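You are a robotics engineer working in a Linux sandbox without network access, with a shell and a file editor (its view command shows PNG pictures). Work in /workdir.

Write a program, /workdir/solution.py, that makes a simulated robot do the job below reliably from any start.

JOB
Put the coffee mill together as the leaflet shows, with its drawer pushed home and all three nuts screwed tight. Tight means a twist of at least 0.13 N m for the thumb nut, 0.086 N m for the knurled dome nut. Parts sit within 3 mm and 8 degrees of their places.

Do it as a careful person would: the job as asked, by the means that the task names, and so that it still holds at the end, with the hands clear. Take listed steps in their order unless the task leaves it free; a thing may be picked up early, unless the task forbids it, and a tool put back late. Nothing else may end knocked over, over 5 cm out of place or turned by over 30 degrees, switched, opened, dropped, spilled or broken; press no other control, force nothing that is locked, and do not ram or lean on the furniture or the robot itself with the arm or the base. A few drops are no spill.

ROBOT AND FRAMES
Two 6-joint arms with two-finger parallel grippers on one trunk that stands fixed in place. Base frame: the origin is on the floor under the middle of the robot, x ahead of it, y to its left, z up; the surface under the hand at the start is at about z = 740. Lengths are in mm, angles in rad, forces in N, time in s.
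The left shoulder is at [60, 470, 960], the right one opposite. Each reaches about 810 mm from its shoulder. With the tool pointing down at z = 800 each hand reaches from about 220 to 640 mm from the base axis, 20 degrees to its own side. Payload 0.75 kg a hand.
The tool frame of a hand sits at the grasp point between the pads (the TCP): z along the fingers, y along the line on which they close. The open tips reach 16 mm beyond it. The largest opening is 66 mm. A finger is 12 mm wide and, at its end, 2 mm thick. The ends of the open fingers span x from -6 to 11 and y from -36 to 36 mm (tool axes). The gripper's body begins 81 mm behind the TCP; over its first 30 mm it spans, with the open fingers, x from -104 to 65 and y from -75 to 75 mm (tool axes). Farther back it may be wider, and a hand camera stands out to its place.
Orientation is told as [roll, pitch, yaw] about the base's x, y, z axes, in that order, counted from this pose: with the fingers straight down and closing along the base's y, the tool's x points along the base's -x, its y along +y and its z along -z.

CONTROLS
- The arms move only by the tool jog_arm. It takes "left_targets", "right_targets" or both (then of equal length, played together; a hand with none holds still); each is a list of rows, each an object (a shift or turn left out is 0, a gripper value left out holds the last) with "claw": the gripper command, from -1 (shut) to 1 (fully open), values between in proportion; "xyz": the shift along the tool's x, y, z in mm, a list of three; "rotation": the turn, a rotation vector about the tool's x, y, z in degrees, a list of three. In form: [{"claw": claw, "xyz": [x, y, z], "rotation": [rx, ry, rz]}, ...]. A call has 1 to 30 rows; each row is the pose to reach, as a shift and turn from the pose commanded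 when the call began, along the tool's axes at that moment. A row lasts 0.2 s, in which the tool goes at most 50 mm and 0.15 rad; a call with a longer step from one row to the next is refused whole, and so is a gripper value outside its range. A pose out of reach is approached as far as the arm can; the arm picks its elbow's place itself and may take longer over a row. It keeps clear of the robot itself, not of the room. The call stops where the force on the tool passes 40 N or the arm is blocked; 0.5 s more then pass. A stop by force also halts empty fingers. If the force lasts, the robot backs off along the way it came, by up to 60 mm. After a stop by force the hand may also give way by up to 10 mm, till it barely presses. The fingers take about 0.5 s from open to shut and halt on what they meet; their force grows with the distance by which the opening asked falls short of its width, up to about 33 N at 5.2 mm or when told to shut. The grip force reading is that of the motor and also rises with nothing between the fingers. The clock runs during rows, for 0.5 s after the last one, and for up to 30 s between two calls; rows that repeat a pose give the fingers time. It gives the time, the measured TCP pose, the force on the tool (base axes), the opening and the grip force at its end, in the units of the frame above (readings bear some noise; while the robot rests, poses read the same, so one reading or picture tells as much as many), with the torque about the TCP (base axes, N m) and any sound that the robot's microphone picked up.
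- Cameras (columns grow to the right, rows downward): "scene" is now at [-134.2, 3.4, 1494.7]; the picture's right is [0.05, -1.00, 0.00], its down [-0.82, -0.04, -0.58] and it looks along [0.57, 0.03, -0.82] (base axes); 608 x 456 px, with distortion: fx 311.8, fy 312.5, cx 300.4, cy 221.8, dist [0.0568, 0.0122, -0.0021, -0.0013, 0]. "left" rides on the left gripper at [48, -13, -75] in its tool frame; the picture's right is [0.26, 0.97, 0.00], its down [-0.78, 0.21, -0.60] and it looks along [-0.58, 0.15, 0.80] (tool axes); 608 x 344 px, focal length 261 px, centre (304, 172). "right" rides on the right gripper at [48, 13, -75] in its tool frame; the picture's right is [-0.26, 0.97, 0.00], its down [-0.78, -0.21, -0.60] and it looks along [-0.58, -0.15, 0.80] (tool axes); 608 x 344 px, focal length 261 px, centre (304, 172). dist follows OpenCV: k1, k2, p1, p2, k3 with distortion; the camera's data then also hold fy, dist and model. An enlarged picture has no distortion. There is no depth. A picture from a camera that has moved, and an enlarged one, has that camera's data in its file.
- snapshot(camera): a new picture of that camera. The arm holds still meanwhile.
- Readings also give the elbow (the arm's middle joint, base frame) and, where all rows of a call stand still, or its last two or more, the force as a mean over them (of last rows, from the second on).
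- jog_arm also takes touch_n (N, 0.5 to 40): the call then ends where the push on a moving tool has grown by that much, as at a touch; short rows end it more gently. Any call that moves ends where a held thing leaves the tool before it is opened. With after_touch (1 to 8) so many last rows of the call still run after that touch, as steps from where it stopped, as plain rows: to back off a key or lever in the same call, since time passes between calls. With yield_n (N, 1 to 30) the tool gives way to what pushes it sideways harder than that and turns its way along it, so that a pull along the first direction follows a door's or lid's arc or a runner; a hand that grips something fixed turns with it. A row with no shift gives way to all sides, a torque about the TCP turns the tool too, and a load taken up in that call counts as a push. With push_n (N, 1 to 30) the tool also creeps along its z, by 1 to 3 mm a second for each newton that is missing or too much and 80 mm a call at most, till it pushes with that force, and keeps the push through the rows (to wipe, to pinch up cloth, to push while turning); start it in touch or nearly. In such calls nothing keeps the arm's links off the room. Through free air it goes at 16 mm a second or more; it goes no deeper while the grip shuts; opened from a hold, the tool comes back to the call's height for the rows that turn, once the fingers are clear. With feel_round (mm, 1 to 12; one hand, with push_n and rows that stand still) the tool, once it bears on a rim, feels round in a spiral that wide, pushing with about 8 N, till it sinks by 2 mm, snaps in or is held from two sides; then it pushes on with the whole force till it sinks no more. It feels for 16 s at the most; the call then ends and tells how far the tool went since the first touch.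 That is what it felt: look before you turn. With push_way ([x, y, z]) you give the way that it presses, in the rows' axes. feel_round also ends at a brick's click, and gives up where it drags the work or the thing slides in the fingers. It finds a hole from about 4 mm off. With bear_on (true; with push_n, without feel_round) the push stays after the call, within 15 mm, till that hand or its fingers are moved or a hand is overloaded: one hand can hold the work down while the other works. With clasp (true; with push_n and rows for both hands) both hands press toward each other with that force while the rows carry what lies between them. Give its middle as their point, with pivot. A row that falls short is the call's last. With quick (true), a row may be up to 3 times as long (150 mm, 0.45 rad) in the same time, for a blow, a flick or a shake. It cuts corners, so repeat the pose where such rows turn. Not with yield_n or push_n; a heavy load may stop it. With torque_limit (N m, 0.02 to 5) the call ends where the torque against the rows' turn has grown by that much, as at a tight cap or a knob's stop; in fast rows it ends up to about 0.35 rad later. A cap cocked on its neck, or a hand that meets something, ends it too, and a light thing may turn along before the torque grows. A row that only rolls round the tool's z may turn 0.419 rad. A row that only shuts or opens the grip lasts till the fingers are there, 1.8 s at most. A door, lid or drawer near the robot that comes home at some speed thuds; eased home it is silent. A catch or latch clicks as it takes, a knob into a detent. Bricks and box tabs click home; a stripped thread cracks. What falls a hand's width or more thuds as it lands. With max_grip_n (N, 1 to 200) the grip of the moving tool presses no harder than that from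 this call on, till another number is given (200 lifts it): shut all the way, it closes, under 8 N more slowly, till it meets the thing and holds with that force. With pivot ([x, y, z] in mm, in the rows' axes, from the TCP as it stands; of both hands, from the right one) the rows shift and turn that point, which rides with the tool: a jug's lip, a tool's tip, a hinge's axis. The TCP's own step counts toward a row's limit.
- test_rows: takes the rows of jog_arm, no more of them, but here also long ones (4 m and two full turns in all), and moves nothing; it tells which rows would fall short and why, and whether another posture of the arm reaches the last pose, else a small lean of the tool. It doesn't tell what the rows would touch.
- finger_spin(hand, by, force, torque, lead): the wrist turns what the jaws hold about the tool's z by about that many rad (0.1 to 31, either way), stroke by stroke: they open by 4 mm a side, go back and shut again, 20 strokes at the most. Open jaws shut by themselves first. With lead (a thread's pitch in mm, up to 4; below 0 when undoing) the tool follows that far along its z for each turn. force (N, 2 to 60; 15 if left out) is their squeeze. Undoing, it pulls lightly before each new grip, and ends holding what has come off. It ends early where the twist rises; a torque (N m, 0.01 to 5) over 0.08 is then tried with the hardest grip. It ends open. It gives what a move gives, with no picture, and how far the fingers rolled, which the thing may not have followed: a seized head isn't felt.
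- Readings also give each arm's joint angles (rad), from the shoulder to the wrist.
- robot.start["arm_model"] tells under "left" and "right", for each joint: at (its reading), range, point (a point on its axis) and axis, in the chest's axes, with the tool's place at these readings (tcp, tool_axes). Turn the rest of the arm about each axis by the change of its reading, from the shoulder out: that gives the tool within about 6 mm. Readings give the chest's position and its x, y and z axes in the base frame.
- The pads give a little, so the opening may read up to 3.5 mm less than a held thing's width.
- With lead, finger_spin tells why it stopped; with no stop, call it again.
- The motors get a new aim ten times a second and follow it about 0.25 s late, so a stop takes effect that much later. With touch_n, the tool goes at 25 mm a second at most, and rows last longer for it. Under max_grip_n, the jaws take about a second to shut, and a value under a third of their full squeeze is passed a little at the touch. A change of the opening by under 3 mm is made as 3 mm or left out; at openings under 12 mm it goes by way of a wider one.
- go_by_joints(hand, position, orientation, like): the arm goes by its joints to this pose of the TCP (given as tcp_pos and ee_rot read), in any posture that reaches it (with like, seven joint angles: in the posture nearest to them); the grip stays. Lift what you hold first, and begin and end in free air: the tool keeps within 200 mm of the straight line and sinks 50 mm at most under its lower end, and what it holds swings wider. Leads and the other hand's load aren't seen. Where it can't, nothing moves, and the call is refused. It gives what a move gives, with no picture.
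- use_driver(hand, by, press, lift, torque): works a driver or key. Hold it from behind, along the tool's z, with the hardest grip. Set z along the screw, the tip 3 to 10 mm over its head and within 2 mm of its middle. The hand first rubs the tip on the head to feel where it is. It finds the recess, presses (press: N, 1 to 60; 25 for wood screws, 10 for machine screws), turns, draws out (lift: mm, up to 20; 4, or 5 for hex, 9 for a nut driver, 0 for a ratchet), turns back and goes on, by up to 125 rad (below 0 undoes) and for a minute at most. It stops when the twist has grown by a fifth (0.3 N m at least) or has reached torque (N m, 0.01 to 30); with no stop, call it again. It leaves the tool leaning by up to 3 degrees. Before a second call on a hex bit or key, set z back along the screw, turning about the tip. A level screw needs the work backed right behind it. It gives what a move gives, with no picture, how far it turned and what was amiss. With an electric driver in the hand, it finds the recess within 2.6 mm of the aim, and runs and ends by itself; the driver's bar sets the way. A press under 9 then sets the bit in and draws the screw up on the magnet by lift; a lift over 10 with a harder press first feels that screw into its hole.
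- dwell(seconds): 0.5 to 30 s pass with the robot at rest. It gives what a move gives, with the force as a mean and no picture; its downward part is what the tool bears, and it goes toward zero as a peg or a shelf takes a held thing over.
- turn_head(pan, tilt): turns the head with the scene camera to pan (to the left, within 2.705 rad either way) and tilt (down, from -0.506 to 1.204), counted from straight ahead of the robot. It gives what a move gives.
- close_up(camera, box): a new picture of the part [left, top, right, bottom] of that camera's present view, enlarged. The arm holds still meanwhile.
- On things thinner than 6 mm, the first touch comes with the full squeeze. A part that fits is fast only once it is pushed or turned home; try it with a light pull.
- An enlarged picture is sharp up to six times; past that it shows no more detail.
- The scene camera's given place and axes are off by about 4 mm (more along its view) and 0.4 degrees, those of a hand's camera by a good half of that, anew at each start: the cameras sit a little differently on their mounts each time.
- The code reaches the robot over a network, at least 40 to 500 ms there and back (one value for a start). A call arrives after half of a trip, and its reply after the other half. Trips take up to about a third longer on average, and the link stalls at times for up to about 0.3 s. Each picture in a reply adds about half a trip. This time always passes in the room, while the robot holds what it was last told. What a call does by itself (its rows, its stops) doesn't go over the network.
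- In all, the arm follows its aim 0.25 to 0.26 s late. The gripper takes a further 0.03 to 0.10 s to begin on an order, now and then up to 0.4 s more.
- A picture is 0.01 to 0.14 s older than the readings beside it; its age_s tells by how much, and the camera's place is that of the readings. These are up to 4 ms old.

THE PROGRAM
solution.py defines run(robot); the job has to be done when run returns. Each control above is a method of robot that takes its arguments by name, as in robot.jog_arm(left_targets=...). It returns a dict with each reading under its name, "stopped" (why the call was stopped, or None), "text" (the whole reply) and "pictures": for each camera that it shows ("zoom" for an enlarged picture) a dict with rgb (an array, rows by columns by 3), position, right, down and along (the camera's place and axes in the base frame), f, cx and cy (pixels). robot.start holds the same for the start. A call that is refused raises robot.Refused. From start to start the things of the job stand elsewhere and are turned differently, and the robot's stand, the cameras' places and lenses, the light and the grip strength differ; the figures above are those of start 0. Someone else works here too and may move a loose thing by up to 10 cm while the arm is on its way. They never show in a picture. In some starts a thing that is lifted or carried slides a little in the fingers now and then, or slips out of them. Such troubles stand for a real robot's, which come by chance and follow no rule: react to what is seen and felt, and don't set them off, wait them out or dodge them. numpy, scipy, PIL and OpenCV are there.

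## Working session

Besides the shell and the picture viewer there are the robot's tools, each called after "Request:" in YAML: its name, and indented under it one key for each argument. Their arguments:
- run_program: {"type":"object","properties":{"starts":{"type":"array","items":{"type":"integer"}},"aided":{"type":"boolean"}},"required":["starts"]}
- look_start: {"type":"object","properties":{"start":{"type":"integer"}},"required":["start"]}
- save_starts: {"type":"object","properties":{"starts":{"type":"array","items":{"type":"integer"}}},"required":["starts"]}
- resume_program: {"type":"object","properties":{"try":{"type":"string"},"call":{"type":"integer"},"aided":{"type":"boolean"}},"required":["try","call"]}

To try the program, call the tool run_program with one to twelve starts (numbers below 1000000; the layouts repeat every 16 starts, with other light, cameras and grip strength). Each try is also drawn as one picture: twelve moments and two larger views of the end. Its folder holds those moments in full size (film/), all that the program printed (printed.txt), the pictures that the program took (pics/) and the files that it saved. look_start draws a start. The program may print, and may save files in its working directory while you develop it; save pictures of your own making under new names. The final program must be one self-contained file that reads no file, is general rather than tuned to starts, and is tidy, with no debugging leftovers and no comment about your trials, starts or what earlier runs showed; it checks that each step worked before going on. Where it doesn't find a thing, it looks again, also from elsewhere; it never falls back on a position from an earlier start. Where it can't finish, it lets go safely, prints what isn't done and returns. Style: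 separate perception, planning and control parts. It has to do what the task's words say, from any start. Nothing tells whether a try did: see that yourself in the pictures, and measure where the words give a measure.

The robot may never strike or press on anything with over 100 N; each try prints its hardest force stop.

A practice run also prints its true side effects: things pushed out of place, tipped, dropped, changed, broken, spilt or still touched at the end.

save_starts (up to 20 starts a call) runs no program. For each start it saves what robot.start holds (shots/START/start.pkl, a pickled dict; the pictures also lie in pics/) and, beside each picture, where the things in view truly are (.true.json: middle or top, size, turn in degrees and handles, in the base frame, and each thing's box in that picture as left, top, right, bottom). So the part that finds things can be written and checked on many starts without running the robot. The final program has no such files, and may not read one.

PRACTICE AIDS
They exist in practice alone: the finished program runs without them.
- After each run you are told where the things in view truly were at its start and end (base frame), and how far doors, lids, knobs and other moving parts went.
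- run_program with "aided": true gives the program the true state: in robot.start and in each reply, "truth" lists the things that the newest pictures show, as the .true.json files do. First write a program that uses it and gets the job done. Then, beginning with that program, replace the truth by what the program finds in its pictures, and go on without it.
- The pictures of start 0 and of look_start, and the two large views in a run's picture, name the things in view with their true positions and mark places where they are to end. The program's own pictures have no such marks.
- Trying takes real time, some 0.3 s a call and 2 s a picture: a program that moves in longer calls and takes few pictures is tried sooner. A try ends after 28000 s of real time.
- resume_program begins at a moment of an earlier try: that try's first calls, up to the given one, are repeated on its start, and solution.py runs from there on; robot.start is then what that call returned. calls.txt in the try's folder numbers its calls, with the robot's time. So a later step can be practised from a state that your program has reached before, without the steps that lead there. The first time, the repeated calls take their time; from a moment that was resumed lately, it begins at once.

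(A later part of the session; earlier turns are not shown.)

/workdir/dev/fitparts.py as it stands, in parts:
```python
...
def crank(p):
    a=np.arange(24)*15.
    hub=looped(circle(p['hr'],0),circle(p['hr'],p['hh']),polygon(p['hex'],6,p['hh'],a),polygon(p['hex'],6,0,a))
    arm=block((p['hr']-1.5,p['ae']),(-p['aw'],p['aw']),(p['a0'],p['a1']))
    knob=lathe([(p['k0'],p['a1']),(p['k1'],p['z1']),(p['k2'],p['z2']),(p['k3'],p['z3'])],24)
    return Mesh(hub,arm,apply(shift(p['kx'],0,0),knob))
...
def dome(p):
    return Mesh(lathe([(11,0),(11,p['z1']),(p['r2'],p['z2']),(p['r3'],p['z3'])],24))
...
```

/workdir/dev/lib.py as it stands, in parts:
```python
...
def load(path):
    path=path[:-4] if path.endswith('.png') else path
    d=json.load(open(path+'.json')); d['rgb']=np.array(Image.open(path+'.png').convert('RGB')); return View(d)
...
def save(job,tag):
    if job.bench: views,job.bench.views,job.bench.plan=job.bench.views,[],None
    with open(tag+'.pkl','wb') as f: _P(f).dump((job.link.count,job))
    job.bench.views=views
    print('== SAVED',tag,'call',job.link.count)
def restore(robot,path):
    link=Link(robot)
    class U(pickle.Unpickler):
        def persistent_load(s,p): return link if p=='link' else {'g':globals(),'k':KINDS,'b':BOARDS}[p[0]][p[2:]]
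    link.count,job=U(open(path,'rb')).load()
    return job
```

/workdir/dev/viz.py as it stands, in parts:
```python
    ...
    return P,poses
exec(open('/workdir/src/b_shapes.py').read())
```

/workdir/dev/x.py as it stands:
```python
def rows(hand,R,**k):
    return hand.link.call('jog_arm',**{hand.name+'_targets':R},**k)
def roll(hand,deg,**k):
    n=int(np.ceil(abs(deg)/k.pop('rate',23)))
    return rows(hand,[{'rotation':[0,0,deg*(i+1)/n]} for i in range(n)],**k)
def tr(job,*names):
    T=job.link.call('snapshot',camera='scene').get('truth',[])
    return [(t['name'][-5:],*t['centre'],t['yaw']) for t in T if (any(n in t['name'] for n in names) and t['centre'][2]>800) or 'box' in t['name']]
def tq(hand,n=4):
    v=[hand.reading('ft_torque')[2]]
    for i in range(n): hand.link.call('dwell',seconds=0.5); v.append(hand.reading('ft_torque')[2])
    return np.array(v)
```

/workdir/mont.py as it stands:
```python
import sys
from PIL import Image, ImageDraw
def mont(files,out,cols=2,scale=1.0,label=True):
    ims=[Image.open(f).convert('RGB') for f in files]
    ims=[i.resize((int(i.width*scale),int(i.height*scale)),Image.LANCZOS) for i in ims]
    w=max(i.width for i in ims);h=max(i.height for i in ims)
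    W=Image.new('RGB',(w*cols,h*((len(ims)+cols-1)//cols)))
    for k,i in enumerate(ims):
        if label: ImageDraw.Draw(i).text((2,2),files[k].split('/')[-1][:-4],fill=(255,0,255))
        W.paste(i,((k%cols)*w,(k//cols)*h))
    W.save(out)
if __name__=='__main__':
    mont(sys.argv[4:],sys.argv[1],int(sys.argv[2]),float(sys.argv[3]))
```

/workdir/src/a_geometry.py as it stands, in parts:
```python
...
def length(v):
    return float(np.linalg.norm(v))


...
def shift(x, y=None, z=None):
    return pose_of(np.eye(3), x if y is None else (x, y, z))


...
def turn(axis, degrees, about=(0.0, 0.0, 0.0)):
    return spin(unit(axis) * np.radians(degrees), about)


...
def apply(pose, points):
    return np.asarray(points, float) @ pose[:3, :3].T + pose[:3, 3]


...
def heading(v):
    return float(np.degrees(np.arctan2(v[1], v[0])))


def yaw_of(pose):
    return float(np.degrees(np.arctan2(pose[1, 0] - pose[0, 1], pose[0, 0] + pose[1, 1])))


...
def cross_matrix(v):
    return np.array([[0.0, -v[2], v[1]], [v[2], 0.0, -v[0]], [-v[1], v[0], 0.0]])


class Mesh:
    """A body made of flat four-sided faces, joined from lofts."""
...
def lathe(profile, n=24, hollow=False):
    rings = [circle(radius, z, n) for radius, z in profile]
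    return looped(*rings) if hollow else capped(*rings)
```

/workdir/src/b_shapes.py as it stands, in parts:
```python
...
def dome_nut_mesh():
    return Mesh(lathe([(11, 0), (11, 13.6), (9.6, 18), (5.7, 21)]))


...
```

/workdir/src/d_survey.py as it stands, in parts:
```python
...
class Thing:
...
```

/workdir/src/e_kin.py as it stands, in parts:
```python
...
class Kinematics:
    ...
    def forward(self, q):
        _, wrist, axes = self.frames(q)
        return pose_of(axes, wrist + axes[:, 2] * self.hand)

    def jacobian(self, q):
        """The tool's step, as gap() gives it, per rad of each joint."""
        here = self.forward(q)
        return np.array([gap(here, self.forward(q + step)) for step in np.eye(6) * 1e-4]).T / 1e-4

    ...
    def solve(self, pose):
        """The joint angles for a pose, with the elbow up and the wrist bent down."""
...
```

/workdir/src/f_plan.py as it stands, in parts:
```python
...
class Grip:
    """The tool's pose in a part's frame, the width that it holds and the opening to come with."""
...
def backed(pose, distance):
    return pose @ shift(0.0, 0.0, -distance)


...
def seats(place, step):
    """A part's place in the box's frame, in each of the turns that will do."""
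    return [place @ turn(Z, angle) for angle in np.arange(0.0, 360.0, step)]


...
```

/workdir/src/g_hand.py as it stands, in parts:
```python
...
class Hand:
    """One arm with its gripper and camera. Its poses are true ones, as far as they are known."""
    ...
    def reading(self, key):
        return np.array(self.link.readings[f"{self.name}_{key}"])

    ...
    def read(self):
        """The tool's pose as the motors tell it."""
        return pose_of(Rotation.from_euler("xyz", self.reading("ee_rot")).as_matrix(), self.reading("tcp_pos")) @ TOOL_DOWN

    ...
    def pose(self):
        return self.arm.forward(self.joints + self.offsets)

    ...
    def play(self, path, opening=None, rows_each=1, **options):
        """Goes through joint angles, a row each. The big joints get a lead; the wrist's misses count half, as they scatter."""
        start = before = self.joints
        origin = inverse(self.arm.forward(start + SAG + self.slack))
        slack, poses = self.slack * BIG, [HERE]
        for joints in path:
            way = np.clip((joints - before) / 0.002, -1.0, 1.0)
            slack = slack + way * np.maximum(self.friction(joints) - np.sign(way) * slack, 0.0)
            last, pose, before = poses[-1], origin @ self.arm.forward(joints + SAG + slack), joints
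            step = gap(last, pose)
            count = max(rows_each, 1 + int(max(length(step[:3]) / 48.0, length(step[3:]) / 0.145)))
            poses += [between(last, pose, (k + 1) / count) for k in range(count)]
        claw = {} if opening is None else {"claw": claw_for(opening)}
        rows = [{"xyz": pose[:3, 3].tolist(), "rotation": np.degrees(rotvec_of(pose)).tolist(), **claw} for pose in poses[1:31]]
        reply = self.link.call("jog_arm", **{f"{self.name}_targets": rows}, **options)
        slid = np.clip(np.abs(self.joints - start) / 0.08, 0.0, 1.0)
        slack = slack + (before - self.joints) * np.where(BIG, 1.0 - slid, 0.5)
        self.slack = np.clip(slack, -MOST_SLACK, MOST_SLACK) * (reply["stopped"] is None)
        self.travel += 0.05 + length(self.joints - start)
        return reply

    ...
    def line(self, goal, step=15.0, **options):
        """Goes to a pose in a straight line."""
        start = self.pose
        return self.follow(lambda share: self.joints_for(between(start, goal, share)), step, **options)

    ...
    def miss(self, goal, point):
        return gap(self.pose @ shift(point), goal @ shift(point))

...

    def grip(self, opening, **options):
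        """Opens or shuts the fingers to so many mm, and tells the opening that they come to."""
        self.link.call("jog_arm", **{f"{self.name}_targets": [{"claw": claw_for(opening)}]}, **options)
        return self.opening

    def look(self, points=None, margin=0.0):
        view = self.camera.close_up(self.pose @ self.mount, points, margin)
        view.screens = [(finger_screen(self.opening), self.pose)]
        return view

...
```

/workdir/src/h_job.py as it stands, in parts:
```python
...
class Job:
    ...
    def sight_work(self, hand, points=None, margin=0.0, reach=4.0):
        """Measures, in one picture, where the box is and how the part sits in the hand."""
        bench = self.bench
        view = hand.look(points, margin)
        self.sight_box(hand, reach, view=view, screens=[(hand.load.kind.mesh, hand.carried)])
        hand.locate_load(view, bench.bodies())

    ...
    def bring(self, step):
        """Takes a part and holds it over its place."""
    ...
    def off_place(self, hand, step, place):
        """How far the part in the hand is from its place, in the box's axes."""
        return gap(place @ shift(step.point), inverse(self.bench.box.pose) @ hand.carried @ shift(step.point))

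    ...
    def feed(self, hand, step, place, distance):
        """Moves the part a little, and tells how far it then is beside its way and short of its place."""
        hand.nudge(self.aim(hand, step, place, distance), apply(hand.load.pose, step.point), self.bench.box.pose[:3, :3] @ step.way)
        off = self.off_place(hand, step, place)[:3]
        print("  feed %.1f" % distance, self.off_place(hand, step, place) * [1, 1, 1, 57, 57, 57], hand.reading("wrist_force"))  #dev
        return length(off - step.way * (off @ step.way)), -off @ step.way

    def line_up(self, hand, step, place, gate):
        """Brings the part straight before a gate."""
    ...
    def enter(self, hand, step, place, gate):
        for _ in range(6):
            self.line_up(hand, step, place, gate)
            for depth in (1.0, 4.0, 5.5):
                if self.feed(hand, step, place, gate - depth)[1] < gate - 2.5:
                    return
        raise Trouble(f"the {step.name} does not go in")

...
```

View /workdir/pics/a.png

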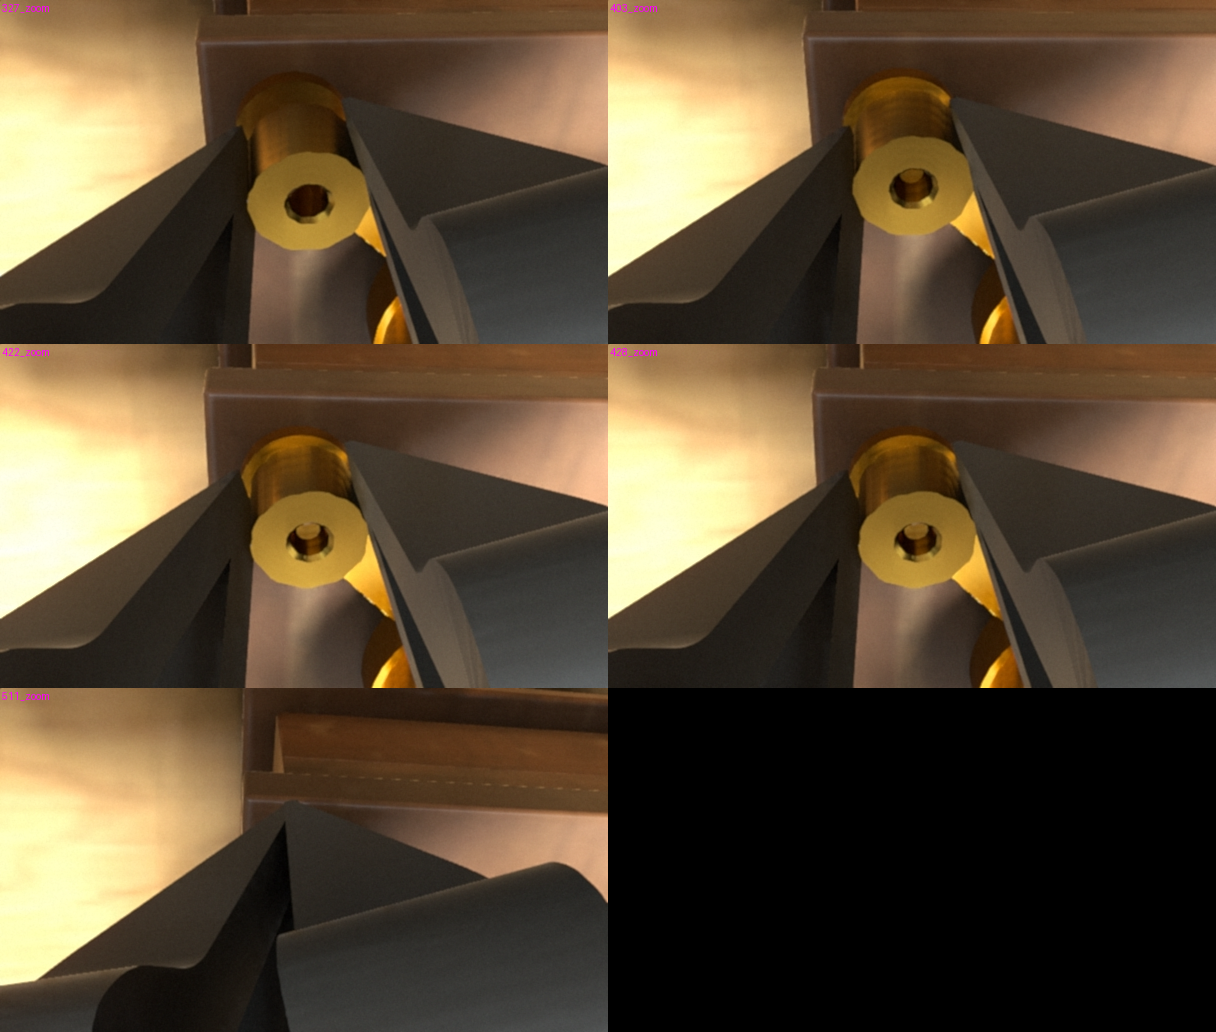

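```bash
cd /workdir
python3 - <<'E'
p='/workdir/src/g_hand.py'; s=open(p).read()
s=s.replace("length(step[3:]) / 0.145)))","length(step[3:]) / (0.4 if options.get(\"quick\") else 0.145))))")
s=s.replace('''    def grip(self, opening''','''    def roll(self, goal, point, **options):
        """Turns the upright tool to a goal's heading with the wrist alone, and keeps a point of it over the goal's."""
        first, last = self.joints + self.offsets, self.arm.solve(goal)
        joints, path = first.copy(), []
        for share in np.linspace(0.0, 1.0, 2 + int(abs(last[5] - first[5]) / (0.38 if options.get("quick") else 0.13)))[1:]:
            joints[5] = first[5] + (last[5] - first[5]) * share
            for _ in range(2):
                here, effect = self.arm.forward(joints), self.arm.jacobian(joints)[:, 3:5]
                effect = effect[:3] - cross_matrix(here[:3, :3] @ point) @ effect[3:]
                joints[3:5] += np.linalg.solve(effect[:2], (apply(goal, point) - apply(here, point))[:2])
            path.append(joints - self.offsets)
        return self.play(path, **options)

    def grip(self, opening''')
open(p,'w').write(s)
E
cat > solution.py <<'E'
exec(open('/workdir/dev/lib.py').read()); exec(open('/workdir/dev/x.py').read())
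def run(robot):
    job=restore(robot,'/workdir/runs/018_start1/nut.pkl')
    step=STEPS[4]; hand=job.hands['right']; place=job.place
    nut=hand.carried; hand.grip(28); hand.load=None
    P=np.array([2.5,0,10.0]); box=job.bench.box.pose
    axis=apply(box,place[:3,3]); out=heading(axis-box[:3,3])
    def tool(a): return shift(axis[0],axis[1],hand.pose[2,3])@turn(Z,out+180-a)@TOOL_DOWN@shift(-P[0],0,0)
    for k in range(27):
        hand.roll(tool(-45),P,quick=True); t0=hand.reading('ft_torque')[2]; m0=hand.miss(tool(-45),P)[:2]
        w=hand.grip(0); r=hand.roll(tool(45),P,quick=k<20,torque_limit=0.1)
        print(k,'w',w,hand.opening,t0,hand.reading('ft_torque')[2],m0,hand.miss(tool(45),P)*[1,1,1,57,57,57],hand.pose[2,3].round(1),tr(job,'thumb') if k%3==2 or r['stopped'] else '')
        if r['stopped'] and k>20: break
        hand.grip(26)
    save(job,'seated')
    for k in range(3):
        hand.grip(26); hand.roll(tool(-10),P,quick=True); hand.grip(0)
        for j in range(2):
            r=roll(hand,10,rate=1.5,torque_limit=0.2)
            print(hand.opening,np.degrees(hand.joints[5]).round(1),hand.reading('ft_torque')[2],hand.reading('wrist_force'),tr(job,'thumb'))
            if r['stopped']: break
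    hand.grip(28); hand.look(apply(hand.pose,[[0,0,10]]),30)
E
```

```text
(no output)
```

Request:
resume_program:
  try: "018_start1"
  call: 265
  aided: true

```text
start 1: the program ran to its end; ended at 536 s after 127 calls; force stops 0; side effects: none; picture: runs/022_start1/film.png
truly, at the start (base frame, mm): coffee mill box middle [585.0, 14.0, 791.0], turned 80.0 degrees; mill drawer middle [500.0, 296.0, 769.0], turned 143.0 degrees; ring burr middle [492.0, 176.0, 762.0], turned -5.0 degrees; burr spindle middle [667.0, 184.0, 804.0], turned -90.0 degrees; mill hopper middle [655.0, -205.0, 776.0], turned -90.0 degrees; mill crank middle [423.0, -264.0, 758.0], turned 24.0 degrees; thumb nut middle [553.0, -165.0, 758.0], turned -104.0 degrees; thumb nut middle [494.0, -156.0, 758.0], turned 69.0 degrees; knurled dome nut middle [576.0, -355.0, 750.0], turned -166.0 degrees; burr board middle [597.0, 229.0, 752.0], turned -90.0 degrees
truly, at the end (base frame, mm): coffee mill box middle [296.0, -80.0, 791.0], turned 179.0 degrees; mill drawer middle [296.0, -50.0, 769.0], turned 179.0 degrees; ring burr middle [296.0, -79.0, 827.0], turned 59.0 degrees; burr spindle middle [295.0, -80.0, 855.0], turned -111.0 degrees; mill hopper middle [295.0, -80.0, 853.0], turned -136.0 degrees; mill crank middle [423.0, -264.0, 758.0], turned 24.0 degrees; thumb nut middle [553.0, -165.0, 758.0], turned -104.0 degrees; thumb nut middle [243.0, -130.0, 839.0], turned 108.0 degrees; knurled dome nut middle [576.0, -355.0, 750.0], turned -166.0 degrees; hopper board middle [595.0, -205.0, 745.0], turned -90.0 degrees
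('l box', 296.0, -79.0, 791.0, 179.0), ('b nut', 244.0, -130.0, 842.0, 114.0)]
12 w 17.9 18.4 -0.01 0.07 [-0.05 -0.05] [-0.69  0.71  0.13 -5.43  4.69 -2.34] 851.9 
13 w 17.9 18.4 -0.04 0.07 [-0.08 -0.54] [-0.9   0.44  0.13 -5.44  4.8  -2.45] 851.7 
14 w 17.9 18.4 -0.02 0.08 [-1.53 -0.88] [-2.21  0.91  0.14 -5.34  5.08 -2.62] 851.8 [('l box', 297.0, -79.0, 791.0, 179.0), ('b nut', 244.0, -130.0, 841.0, -156.0)]
15 w 17.9 18.4 -0.07 0.09 [-1.34 -0.93] [-1.63  0.75  0.13 -5.42  4.86 -2.22] 851.0 
16 w 17.9 18.4 -0.04 0.08 [-0.79  0.2 ] [-1.64  0.99  0.13 -5.52  4.7  -1.99] 851.2 
17 w 17.9 18.4 -0.1 0.13 [-1.04  0.6 ] [-2.11  1.17  0.13 -5.33  4.87 -2.5 ] 851.1 [('l box', 297.0, -79.0, 792.0, 180.0), ('b nut', 245.0, -131.0, 840.0, -66.0)]
18 w 17.9 18.4 -0.03 0.11 [-0.69 -0.08] [-2.26  1.08  0.14 -5.46  4.99 -2.73] 851.1 
19 w 17.9 18.4 0.0 0.04 [-0.79 -0.13] [-1.72  1.23  0.13 -5.42  4.81 -2.22] 851.4 
20 w 17.9 18.4 -0.04 0.07 [-1.14  0.83] [-0.91  1.2   0.12 -5.43  4.59 -2.32] 850.9 [('l box', 297.0, -79.0, 791.0, 180.0), ('b nut', 244.0, -131.0, 840.0, 23.0)]
21 w 17.9 18.4 -0.03 0.05 [0.85 1.38] [ 0.03  1.44  0.12 -5.38  4.3  -1.64] 850.6 
22 w 17.9 18.4 -0.01 0.07 [0.1  0.78] [ 0.17  1.3   0.12 -5.5   4.64 -1.81] 850.2 
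  STOP 368 jog_arm stopped in row 11 (right hand): the torque grew by the amount asked; the commanded pose is now the measured one
23 w 17.9 18.2 -0.02 -0.12 [-0.09  0.09] [ -0.87   1.01   0.19  -4.84   5.53 -18.11] 850.6 [('l box', 296.0, -79.0, 791.0, 179.0), ('b nut', 244.0, -131.0, 839.0, 130.0)]
== SAVED seated call 369
18.2 16.6 0.2 [-0.2 -1.6  1.1] [('l box', 296.0, -79.0, 791.0, 179.0), ('b nut', 243.0, -130.0, 839.0, 120.0)]
18.2 27.0 0.3 [ 0.8 -1.7  0.6] [('l box', 296.0, -79.0, 791.0, 179.0), ('b nut', 243.0, -130.0, 839.0, 110.0)]
17.7 17.8 0.11 [-1.3 -2.2  0.8] [('l box', 296.0, -79.0, 791.0, 179.0), ('b nut', 243.0, -130.0, 839.0, 110.0)]
  STOP 382 jog_arm stopped in row 6 (right hand): the torque grew by the amount asked; the commanded pose is now the measured one
17.7 23.9 -0.09 [-0.9  0.   1.1] [('l box', 296.0, -79.0, 791.0, 179.0), ('b nut', 243.0, -130.0, 839.0, 108.0)]
17.9 17.2 0.07 [0.7 2.5 0.1] [('l box', 296.0, -80.0, 791.0, 179.0), ('b nut', 243.0, -130.0, 839.0, 109.0)]
  STOP 389 jog_arm stopped in row 5 (right hand): the torque grew by the amount asked; the commanded pose is now the measured one
17.7 22.9 -0.17 [ 0.6  0.7 -0.7] [('l box', 296.0, -80.0, 791.0, 179.0), ('b nut', 243.0, -130.0, 839.0, 108.0)]
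```

```bash
cd /workdir && head -13 runs/022_start1/printed.txt | cut -c1-190; cp $(ls runs/022_start1/pics/*zoom.png | tail -1) pics/a.png
```

```text
0 w 19.1 18.4 -0.07 0.07 [ 0.95 -0.77] [-0.12  0.05  0.11 -5.8   4.3  -1.84] 853.7 
1 w 17.9 18.4 -0.05 0.08 [0.85 0.21] [ 0.5  -0.    0.11 -5.7   4.41 -2.06] 853.2 
2 w 17.9 18.4 -0.02 0.02 [-0.86 -0.44] [-0.47  0.45  0.13 -5.44  4.9  -2.52] 853.0 [('l box', 297.0, -78.0, 792.0, 179.0), ('b nut', 244.0, -130.0, 844.0, -156.0)]
3 w 18.2 18.2 -0.05 0.06 [-0.24  1.23] [ 1.1   0.44  0.13 -5.29  4.76 -2.12] 852.7 
4 w 18.2 18.2 -0.02 0.18 [-0.21  0.93] [ 1.02  0.22  0.14 -5.16  4.89 -3.42] 852.7 
5 w 18.2 18.4 -0.02 0.1 [-1.01 -0.17] [-0.65  0.28  0.15 -5.24  5.24 -3.71] 852.6 [('l box', 297.0, -78.0, 792.0, 179.0), ('b nut', 244.0, -130.0, 843.0, -65.0)]
6 w 18.2 18.4 -0.01 0.02 [0.05 0.93] [-0.06  0.31  0.14 -5.33  4.96 -3.42] 852.4 
7 w 18.2 18.4 -0.05 0.06 [-0.55 -0.02] [-0.36  0.21  0.14 -5.34  5.06 -2.74] 852.2 
8 w 18.2 18.2 -0.12 0.04 [-1.07  0.64] [-0.34  0.53  0.14 -5.23  5.06 -2.85] 852.0 [('l box', 297.0, -78.0, 792.0, 179.0), ('b nut', 244.0, -130.0, 843.0, 24.0)]
9 w 18.2 18.4 -0.02 0.02 [-1.    0.52] [-0.66  0.66  0.13 -5.33  4.85 -2.51] 851.9 
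10 w 17.9 18.4 -0.03 0.04 [0.75 0.6 ] [ 0.13  0.67  0.12 -5.44  4.47 -2.5 ] 851.9 
11 w 17.9 18.4 0.0 0.09 [0.4  0.07] [-0.15  0.61  0.13 -5.34  4.58 -2.62] 852.0 [('l box', 296.0, -79.0, 791.0, 179.0), ('b nut', 244.0, -130.0, 842.0, 114.0)]
12 w 17.9 18.4 -0.01 0.07 [-0.05 -0.05] [-0.69  0.71  0.13 -5.43  4.69 -2.34] 851.9 
```

```bash
cd /workdir
cat > solution.py <<'E'
exec(open('/workdir/dev/lib.py').read()); exec(open('/workdir/dev/x.py').read())
def run(robot):
    job=restore(robot,'/workdir/runs/022_start1/seated.pkl'); bench=job.bench
    hand=job.hands['right']
    hand.grip(30); hand.line(backed(hand.pose,60))
    bench.fitted[2].pose[2,3]=60.7; bench.fitted[3].pose[2,3]=87.0
    bench.fitted.append(Thing(KINDS['thumb nut'],job.place))
    print('hex',yaw_of(bench.box.pose@bench.fitted[2].pose))
    step=STEPS[6]; step.places=seats(shift(0,0,CRANK_Z)@turn(Z,yaw_of(bench.fitted[2].pose)),60)
    hand,place=job.bring(step)
    print(hand.joints,yaw_of(bench.box.pose@place))
    job.enter(hand,step,place,22.5)
    job.line_up(hand,step,place,12.0)
    job.place=place; print(tr(job,'crank','spindle')); save(job,'crank')
    for d in (11,8,6,4,2,0,-2):
        job.feed(hand,step,place,d)
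    job.sight_work(hand, apply(hand.carried, hand.load.kind.mesh.corners), 22.0)
    print("  seen", job.off_place(hand, step, place) * [1, 1, 1, 57, 57, 57], hand.reading("wrist_force"))
    print(tr(job,'crank','spindle'))
E
```

```text
(no output)
```

Request:
resume_program:
  try: "022_start1"
  call: 369
  aided: true

```text
start 1: the program ran to its end; ended at 561 s after 45 calls; force stops 0; side effects: mill crank is still touched; picture: runs/023_start1/film.png
truly, at the start (base frame, mm): coffee mill box middle [585.0, 14.0, 791.0], turned 80.0 degrees; mill drawer middle [500.0, 296.0, 769.0], turned 143.0 degrees; ring burr middle [492.0, 176.0, 762.0], turned -5.0 degrees; burr spindle middle [667.0, 184.0, 804.0], turned -90.0 degrees; mill hopper middle [655.0, -205.0, 776.0], turned -90.0 degrees; mill crank middle [423.0, -264.0, 758.0], turned 24.0 degrees; thumb nut middle [553.0, -165.0, 758.0], turned -104.0 degrees; thumb nut middle [494.0, -156.0, 758.0], turned 69.0 degrees; knurled dome nut middle [576.0, -355.0, 750.0], turned -166.0 degrees; burr board middle [597.0, 229.0, 752.0], turned -90.0 degrees
truly, at the end (base frame, mm): coffee mill box middle [296.0, -79.0, 791.0], turned 179.0 degrees; mill drawer middle [296.0, -50.0, 769.0], turned 179.0 degrees; ring burr middle [296.0, -79.0, 827.0], turned 59.0 degrees; burr spindle middle [295.0, -79.0, 855.0], turned -110.0 degrees; mill hopper middle [295.0, -80.0, 853.0], turned -136.0 degrees; mill crank middle [306.0, -39.0, 904.0], turned 74.0 degrees; thumb nut middle [553.0, -165.0, 758.0], turned -104.0 degrees; thumb nut middle [244.0, -131.0, 839.0], turned 130.0 degrees; hopper board middle [595.0, -205.0, 745.0], turned -90.0 degrees
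nk 0.55 n204 [ 2.5  2.7  1.2  1.   0.2 -0.3]
  [2] crank 0.54 n263 [ 0.2 -0.4  0.7 -0.4 -0.  -0.1]
  at grip [ 0.31 -0.1   0.08 -0.22  0.04  0.23]
  opening 19.8 [ 0.31  0.1   0.18 -0.21  0.04  0.23] 32.7
  [3] crank 0.62 n256 [ 0.   0.   0.3 -0.3  0.  -0.1]
  held [ 0.15  0.03 -0.25  0.12  0.02  0.28] 19.8
  [4] box 0.56 n231 [-0.9 -0.6 -0.3  0.1 -0.4 -0.1]
  [5] crank 0.61 n186 [ 0.   0.  -0.1 -0.1 -0.2 -0.1]
[ 1.03  0.41  1.41 -0.07  1.36 -0.27] 74.27150852507586
  feed 31.5 [-0.1  -0.61 33.   -0.03 -0.14  0.03] [ 6.2  9.6 -1. ]
  [6] box 0.57 n179 [ 0.1 -0.4 -0.3 -0.1  0.  -0.1]
  [7] crank 0.64 n216 [-0.  -0.   0.  -0.1 -0.2 -0. ]
  feed 29.0 [ 0.12 -1.02 30.98 -0.29  0.23  0.06] [5.9 8.3 0.2]
  feed 26.5 [ 1.24  0.82 25.95  0.09  0.56  0.37] [ 6.9 10.   0. ]
  feed 25.5 [ 1.12  0.49 25.67 -0.02  0.59  0.35] [ 3.1  7.  -1.5]
  feed 25.0 [-1.04  0.42 25.69 -0.59  0.45 -0.1 ] [ 3.7  8.9 -1.4]
  feed 25.0 [-1.08  0.51 25.39 -0.74  0.08 -0.4 ] [ 4.3  9.2 -0.1]
  feed 25.0 [-0.26  0.13 25.29 -0.74  0.08 -0.29] [ 2.4  2.6 -0.9]
  feed 21.5 [ 1.33  1.14 17.34  0.08 -0.18 -0.03] [-1.5 -5.2  1.5]
  feed 21.0 [-0.85 -2.49 23.92 -0.29  0.25  0.16] [ 6.4  9.1 -1.3]
  [8] box 0.55 n183 [ 0.3  0.4 -0.3  0.  -0.   0. ]
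  [9] crank 0.64 n215 [-0.  -0.1  0.2 -0.2 -0.   0. ]
  feed 18.5 [ 0.12 -0.42 19.96 -0.07  0.28  0.07] [ 6.4  9.1 -0.5]
  feed 16.0 [ 1.17  1.45 15.15 -0.01  0.28  0.01] [ 6.3  9.6 -0.6]
  feed 15.0 [ 0.02  0.86 14.1  -0.17  0.74  0.04] [ 4.4  5.9 -1.4]
  feed 14.5 [ 1.06 -0.29 14.32 -0.56  0.44  0.12] [ 3.2  6.6 -1.8]
  feed 14.5 [ 0.02 -0.24 14.24 -0.67  0.48  0.05] [ 5.3  9.9 -0.7]
[('l box', 296.0, -79.0, 791.0, 179.0), ('indle', 296.0, -80.0, 855.0, -111.0), ('crank', 306.0, -39.0, 919.0, 74.0)]
== SAVED crank call 405
  feed 11.0 [-1.29  0.85  9.39 -0.51  0.22 -0.1 ] [-1.1 -1.3  0.6]
  feed 8.0 [-0.86  1.04  6.74  0.15 -0.02 -0.18] [ -4.2 -10.2  -0.9]
  feed 6.0 [-0.64 -0.15  5.77  0.19 -0.09 -0.07] [-4.1 -9.1 -0.4]
  feed 4.0 [-0.58 -0.78  4.59  0.02 -0.04  0.02] [1.8 0.4 2.1]
  feed 2.0 [-0.43 -0.77  3.88 -0.05  0.1   0.  ] [1.7 0.5 3.5]
  feed 0.0 [-0.11 -0.48  0.71 -0.21  0.16  0.  ] [4.3 4.5 7.8]
  feed -2.0 [-0.23 -0.45  0.68 -0.18  0.27  0.06] [2.2 1.4 9.8]
  [10] box 0.55 n180 [ 0.7 -0.6  0.3 -0.1 -0.2 -0. ]
  [11] crank 0.63 n202 [-0.1 -0.1  0.1 -0.6  0.3  0. ]
  seen [ 0.19 -0.66  0.4   0.34 -0.2   0.07] [2.2 1.4 9.8]
[('l box', 296.0, -79.0, 791.0, 179.0), ('indle', 295.0, -79.0, 855.0, -110.0), ('crank', 306.0, -39.0, 904.0, 74.0)]
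```

```bash
cd /workdir && tail -2 runs/023_start1/calls.txt; cat > solution.py <<'E'
exec(open('/workdir/dev/lib.py').read()); exec(open('/workdir/dev/x.py').read())
def run(robot):
    job=restore(robot,'/workdir/runs/023_start1/crank.pkl'); bench=job.bench
    hand=job.hands['right']; step=STEPS[6]; place=job.place
    hand.line(job.aim(hand,step,place,-1.0),4.0)
    print("  down", job.off_place(hand, step, place) * [1, 1, 1, 57, 57, 57], hand.reading("wrist_force"))
    hand.grip(34); hand.load=None; hand.line(backed(hand.pose,55))
    bench.fitted.append(Thing(KINDS['crank'],place))
    step=STEPS[7]
    GRIPS['dome nut']=[Grip((0, 0, 8), 2.5, azimuth, 0, 22, 44) for azimuth in range(0, 360, 15)]
    hand,place=job.bring(step)
    job.line_up(hand,step,place,10.5)
    for d in (11,9,7,5,3):
        job.feed(hand,step,place,d)
        if hand.reading('wrist_force')[2]>7: break
    job.sight_work(hand, apply(hand.carried, hand.load.kind.mesh.corners), 22.0)
    print("  seen", job.off_place(hand, step, place) * [1, 1, 1, 57, 57, 57], hand.reading("wrist_force"))
    hand.grip(30); hand.load=None; job.place=place
    print(tr(job,'crank','dome')); save(job,'dome')
    P=np.array([2.5,0,10.0]); box=job.bench.box.pose
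    axis=apply(box,place[:3,3]); out=yaw_of(hand.pose@TOOL_DOWN)
    def tool(a): return shift(axis[0],axis[1],hand.pose[2,3])@turn(Z,out-a)@TOOL_DOWN@shift(-P[0],0,0)
    for k in range(6):
        hand.roll(tool(-45),P,quick=True); t0=hand.reading('ft_torque')[2]; m0=hand.miss(tool(-45),P)[:2]
        w=hand.grip(0); r=hand.roll(tool(45),P,quick=k<3,torque_limit=0.1)
        hand.grip(28)
        print(k,'w',w,t0,r['right_ft_torque'][2],hand.pose[2,3].round(1),tr(job,'crank','dome'))
    hand.look(apply(hand.pose,[[0,0,10]]),30)
E
```

```text
413 560.0 s close_up
414 560.6 s snapshot
```

Request:
resume_program:
  try: "023_start1"
  call: 405
  aided: true

```text
start 1: the program crashed; ended at 560 s after 5 calls; force stops 0; side effects: none; picture: runs/024_start1/film.png
truly, at the start (base frame, mm): coffee mill box middle [585.0, 14.0, 791.0], turned 80.0 degrees; mill drawer middle [500.0, 296.0, 769.0], turned 143.0 degrees; ring burr middle [492.0, 176.0, 762.0], turned -5.0 degrees; burr spindle middle [667.0, 184.0, 804.0], turned -90.0 degrees; mill hopper middle [655.0, -205.0, 776.0], turned -90.0 degrees; mill crank middle [423.0, -264.0, 758.0], turned 24.0 degrees; thumb nut middle [553.0, -165.0, 758.0], turned -104.0 degrees; thumb nut middle [494.0, -156.0, 758.0], turned 69.0 degrees; knurled dome nut middle [576.0, -355.0, 750.0], turned -166.0 degrees; burr board middle [597.0, 229.0, 752.0], turned -90.0 degrees
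truly, at the end (base frame, mm): coffee mill box middle [296.0, -79.0, 791.0], turned 179.0 degrees; mill drawer middle [296.0, -50.0, 769.0], turned 179.0 degrees; ring burr middle [296.0, -79.0, 827.0], turned 59.0 degrees; burr spindle middle [296.0, -79.0, 855.0], turned -108.0 degrees; mill hopper middle [295.0, -80.0, 853.0], turned -136.0 degrees; mill crank middle [309.0, -38.0, 899.0], turned 72.0 degrees; thumb nut middle [553.0, -165.0, 758.0], turned -104.0 degrees; thumb nut middle [244.0, -131.0, 839.0], turned 130.0 degrees; knurled dome nut middle [576.0, -355.0, 750.0], turned -166.0 degrees; hopper board middle [595.0, -205.0, 745.0], turned -90.0 degrees; coffee mill leaflet middle [870.0, -58.0, 873.0], turned -90.0 degrees
  down [-1.34 -0.51  0.77 -0.48  0.07 -0.07] [0.4 2.7 7.6]
PICK dome nut right 0 3.8
  [1] dome nut 0.34 n156 [ 4.6  3.6  4.4  0.9  0.3 -0.1]
Traceback (most recent call last):
  File "solution.py", line 11, in run
    hand,place=job.bring(step)
               ~~~~~~~~~^^^^^^
  File "/workdir/src/h_job.py", line 175, in bring
    hand = self.pick(bench.nearest(step.name), [bench.box.pose @ place for place in step.places])
  File "/workdir/src/h_job.py", line 108, in pick
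    self.sight_part(hand, thing, 20.0, doubt([5, 5, 2], [lean, lean, 6 if kind.period else 0.01]))
    ~~~~~~~~~~~~~~~^^^^^^^^^^^^^^^^^^^^^^^^^^^^^^^^^^^^^^^^^^^^^^^^^^^^^^^^^^^^^^^^^^^^^^^^^^^^^^^
  File "/workdir/src/h_job.py", line 94, in sight_part
    raise Trouble(f"the {thing.kind.name} is not where it was")
<run_path>.Trouble: the dome nut is not where it was
```

```bash
cd /workdir && python3 mont.py pics/a.png 2 1 runs/024_start1/fits/001.png $(ls runs/024_start1/pics/*zoom.png | tail -1) runs/023_start1/fits/{004,007,009,010}.png
```

```text
(no output)
```

View /workdir/pics/a.png

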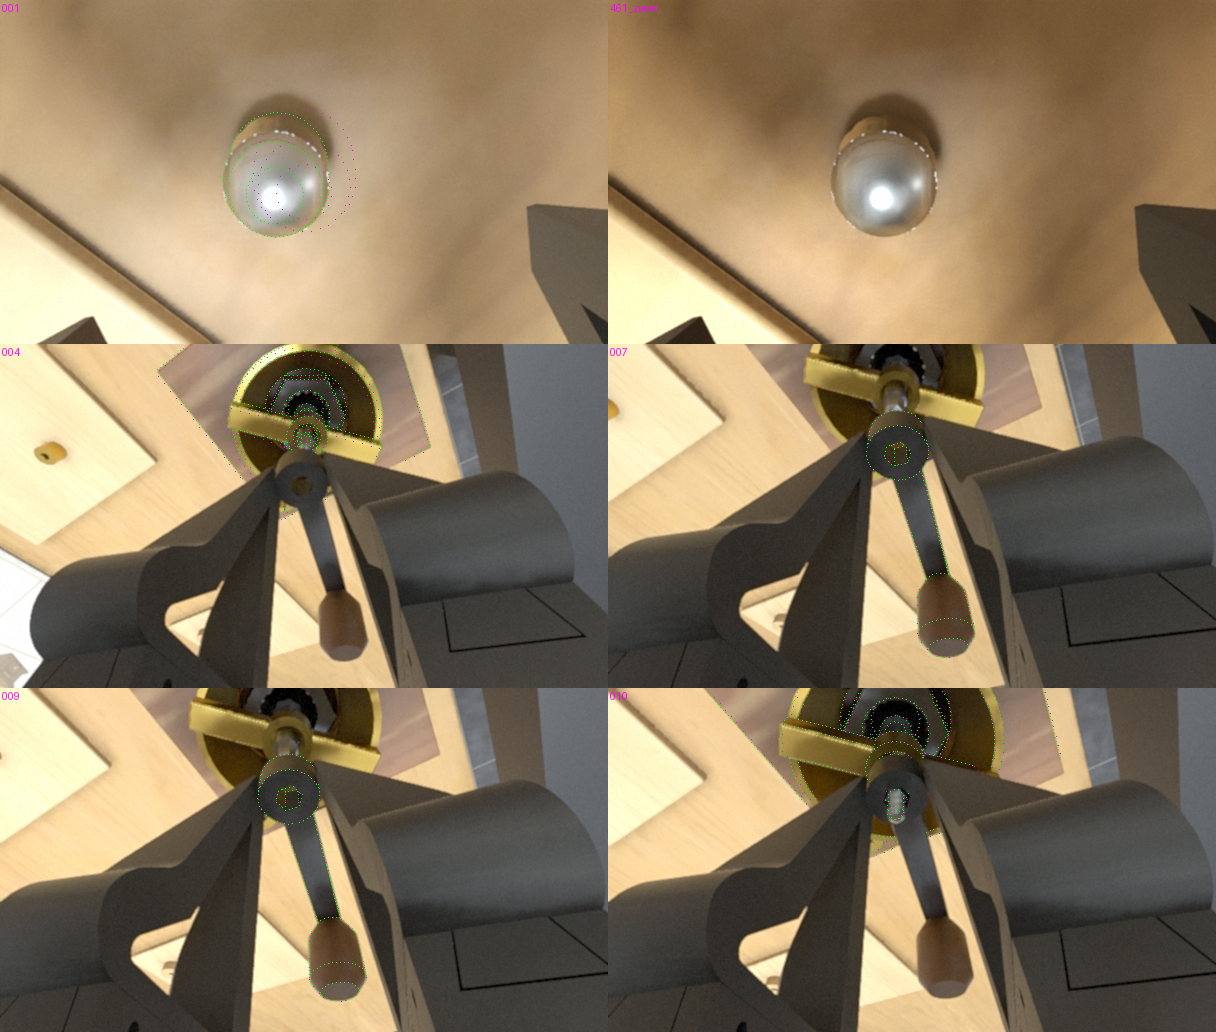

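```bash
cd /workdir && python3 - <<'E'
p='/workdir/src/b_shapes.py'; s=open(p).read()
s=s.replace("return Mesh(lathe([(11, 0), (11, 13.6), (9.6, 18), (5.7, 21)]))","dome = [(10.8 * np.cos(angle), 10.2 + 10.8 * np.sin(angle)) for angle in np.radians(np.arange(0, 81, 16))]\n    return Mesh(lathe([(10.8, 0), *dome]))")
open(p,'w').write(s)
E
sed -i 's/^def run(robot):/def run(robot):\n    pass/' solution.py
```

```text
(no output)
```

Request:
resume_program:
  try: "023_start1"
  call: 405
  aided: true

```text
start 1: the program ran to its end; ended at 633 s after 62 calls; force stops 0; side effects: none; picture: runs/025_start1/film.png
truly, at the start (base frame, mm): coffee mill box middle [585.0, 14.0, 791.0], turned 80.0 degrees; mill drawer middle [500.0, 296.0, 769.0], turned 143.0 degrees; ring burr middle [492.0, 176.0, 762.0], turned -5.0 degrees; burr spindle middle [667.0, 184.0, 804.0], turned -90.0 degrees; mill hopper middle [655.0, -205.0, 776.0], turned -90.0 degrees; mill crank middle [423.0, -264.0, 758.0], turned 24.0 degrees; thumb nut middle [553.0, -165.0, 758.0], turned -104.0 degrees; thumb nut middle [494.0, -156.0, 758.0], turned 69.0 degrees; knurled dome nut middle [576.0, -355.0, 750.0], turned -166.0 degrees; burr board middle [597.0, 229.0, 752.0], turned -90.0 degrees
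truly, at the end (base frame, mm): coffee mill box middle [296.0, -79.0, 791.0], turned 179.0 degrees; mill drawer middle [296.0, -50.0, 769.0], turned 179.0 degrees; ring burr middle [296.0, -79.0, 827.0], turned 59.0 degrees; burr spindle middle [295.0, -80.0, 855.0], turned 4.0 degrees; mill hopper middle [295.0, -80.0, 853.0], turned -136.0 degrees; mill crank middle [251.0, -83.0, 899.0], turned -176.0 degrees; thumb nut middle [244.0, -131.0, 839.0], turned 130.0 degrees; knurled dome nut middle [294.0, -80.0, 913.0], turned -64.0 degrees; hopper board middle [595.0, -205.0, 745.0], turned -90.0 degrees
  down [-1.34 -0.51  0.77 -0.48  0.07 -0.07] [0.4 2.7 7.6]
PICK dome nut right 0 3.8
  [1] dome nut 0.56 n73 [ 4.3  3.2  7.3 -0.1 -0.5  0.1]
  [2] dome nut 0.52 n126 [ 0.5 -0.1  0.8 -0.1 -0.   0.1]
  at grip [ 0.6   0.41  0.94  0.13 -0.58  0.18]
  opening 20.9 [ 0.61 -0.56  1.34  0.14 -0.46  0.14] 32.8
  [3] dome nut 0.46 n105 [ 0.1 -0.7 -0.6 -0.6  0.3 -0.1]
  held [-0.01  0.63  1.6  -1.05 -0.36  0.26] 20.9
  [4] box 0.52 n233 [-2.1 -1.9 -2.4 -0.1  0.4 -0.2]
  [5] dome nut 0.59 n32 [ 0.1 -0.  -0.1  0.  -0.1  0. ]
  feed 19.5 [ 0.15  1.2  19.72  0.44  0.29 -0.27] [3.  6.5 1.4]
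  [6] box 0.52 n191 [ 0.   0.2 -0.7 -0.1 -0.   0. ]
  [7] dome nut 0.65 n63 [-0.2 -0.2  0.6 -1.   0.6 -0. ]
  feed 17.0 [-0.87  0.59 15.42  0.06 -0.09 -0.36] [ 6.1 11.  -1.3]
  feed 14.5 [ 0.48  0.08 14.63 -0.25 -0.36 -0.17] [ 5.2 10.7 -1.7]
  feed 11.0 [-0.07  0.92 10.64 -0.55 -0.16 -0.14] [ 7.  10.  -1.4]
  feed 9.0 [ 0.13  0.56 10.54 -0.41  0.23  0.37] [4.7 7.9 0.4]
  feed 7.0 [ 0.6   0.36  9.05 -0.5   0.29  0.34] [-1.1 -3.3  5.6]
  feed 5.0 [ 0.48  0.13  9.06 -0.59  0.34  0.28] [-3.6 -5.9 11.6]
  [8] box 0.54 n189 [ 0.6  0.1 -0.1  0.1 -0.1 -0. ]
  [9] dome nut 0.59 n64 [-0.5 -0.6  0.7 -1.4  1.  -0. ]
  seen [ 1.3   0.52  9.77  0.89 -0.7   0.25] [-3.6 -5.9 11.6]
[('l box', 296.0, -79.0, 791.0, 179.0), ('crank', 308.0, -38.0, 900.0, 72.0), ('e nut', 295.0, -79.0, 913.0, 105.0)]
== SAVED dome call 436
0 w 20.9 -0.07 0.07 916.6 [('l box', 296.0, -79.0, 791.0, 179.0), ('crank', 336.0, -66.0, 900.0, 18.0), ('e nut', 295.0, -79.0, 913.0, 16.0)]
1 w 20.9 -0.1 0.07 915.9 [('l box', 296.0, -79.0, 791.0, 179.0), ('crank', 334.0, -100.0, 900.0, -28.0), ('e nut', 296.0, -80.0, 913.0, -72.0)]
2 w 20.7 -0.07 0.08 915.7 [('l box', 296.0, -79.0, 791.0, 179.0), ('crank', 313.0, -119.0, 900.0, -65.0), ('e nut', 295.0, -81.0, 913.0, -160.0)]
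3 w 20.7 -0.07 0.12 915.3 [('l box', 296.0, -79.0, 791.0, 179.0), ('crank', 302.0, -123.0, 899.0, -80.0), ('e nut', 294.0, -81.0, 913.0, 111.0)]
4 w 20.7 -0.08 0.12 915.1 [('l box', 296.0, -79.0, 791.0, 179.0), ('crank', 266.0, -113.0, 899.0, -131.0), ('e nut', 294.0, -81.0, 913.0, 23.0)]
5 w 20.7 -0.05 0.05 915.0 [('l box', 296.0, -79.0, 791.0, 179.0), ('crank', 251.0, -83.0, 899.0, -176.0), ('e nut', 294.0, -80.0, 913.0, -64.0)]
```

```bash
cd /workdir
python3 - <<'E'
import pickle,numpy as np
for n in (0,1,6):
    st=pickle.load(open('/workdir/shots/%d/start.pkl'%n,'rb'))
    if n==0:
        for k in ('left','right'): print(k,{a:np.round(b,3).tolist() for a,b in st['arm_model'][k].items()})
    print(st['chest position'])
E
python3 mont.py pics/a.png 2 1 runs/025_start1/fits/{002,003,008,009}.png $(ls runs/025_start1/pics/*zoom.png | tail -1) runs/025_start1/film/11*
```

```text
Traceback (most recent call last):
  File "<stdin>", line 5, in <module>
numpy._core._exceptions._UFuncOutputCastingError: Cannot cast ufunc 'multiply' output from dtype('float64') to dtype('bool') with casting rule 'same_kind'
```

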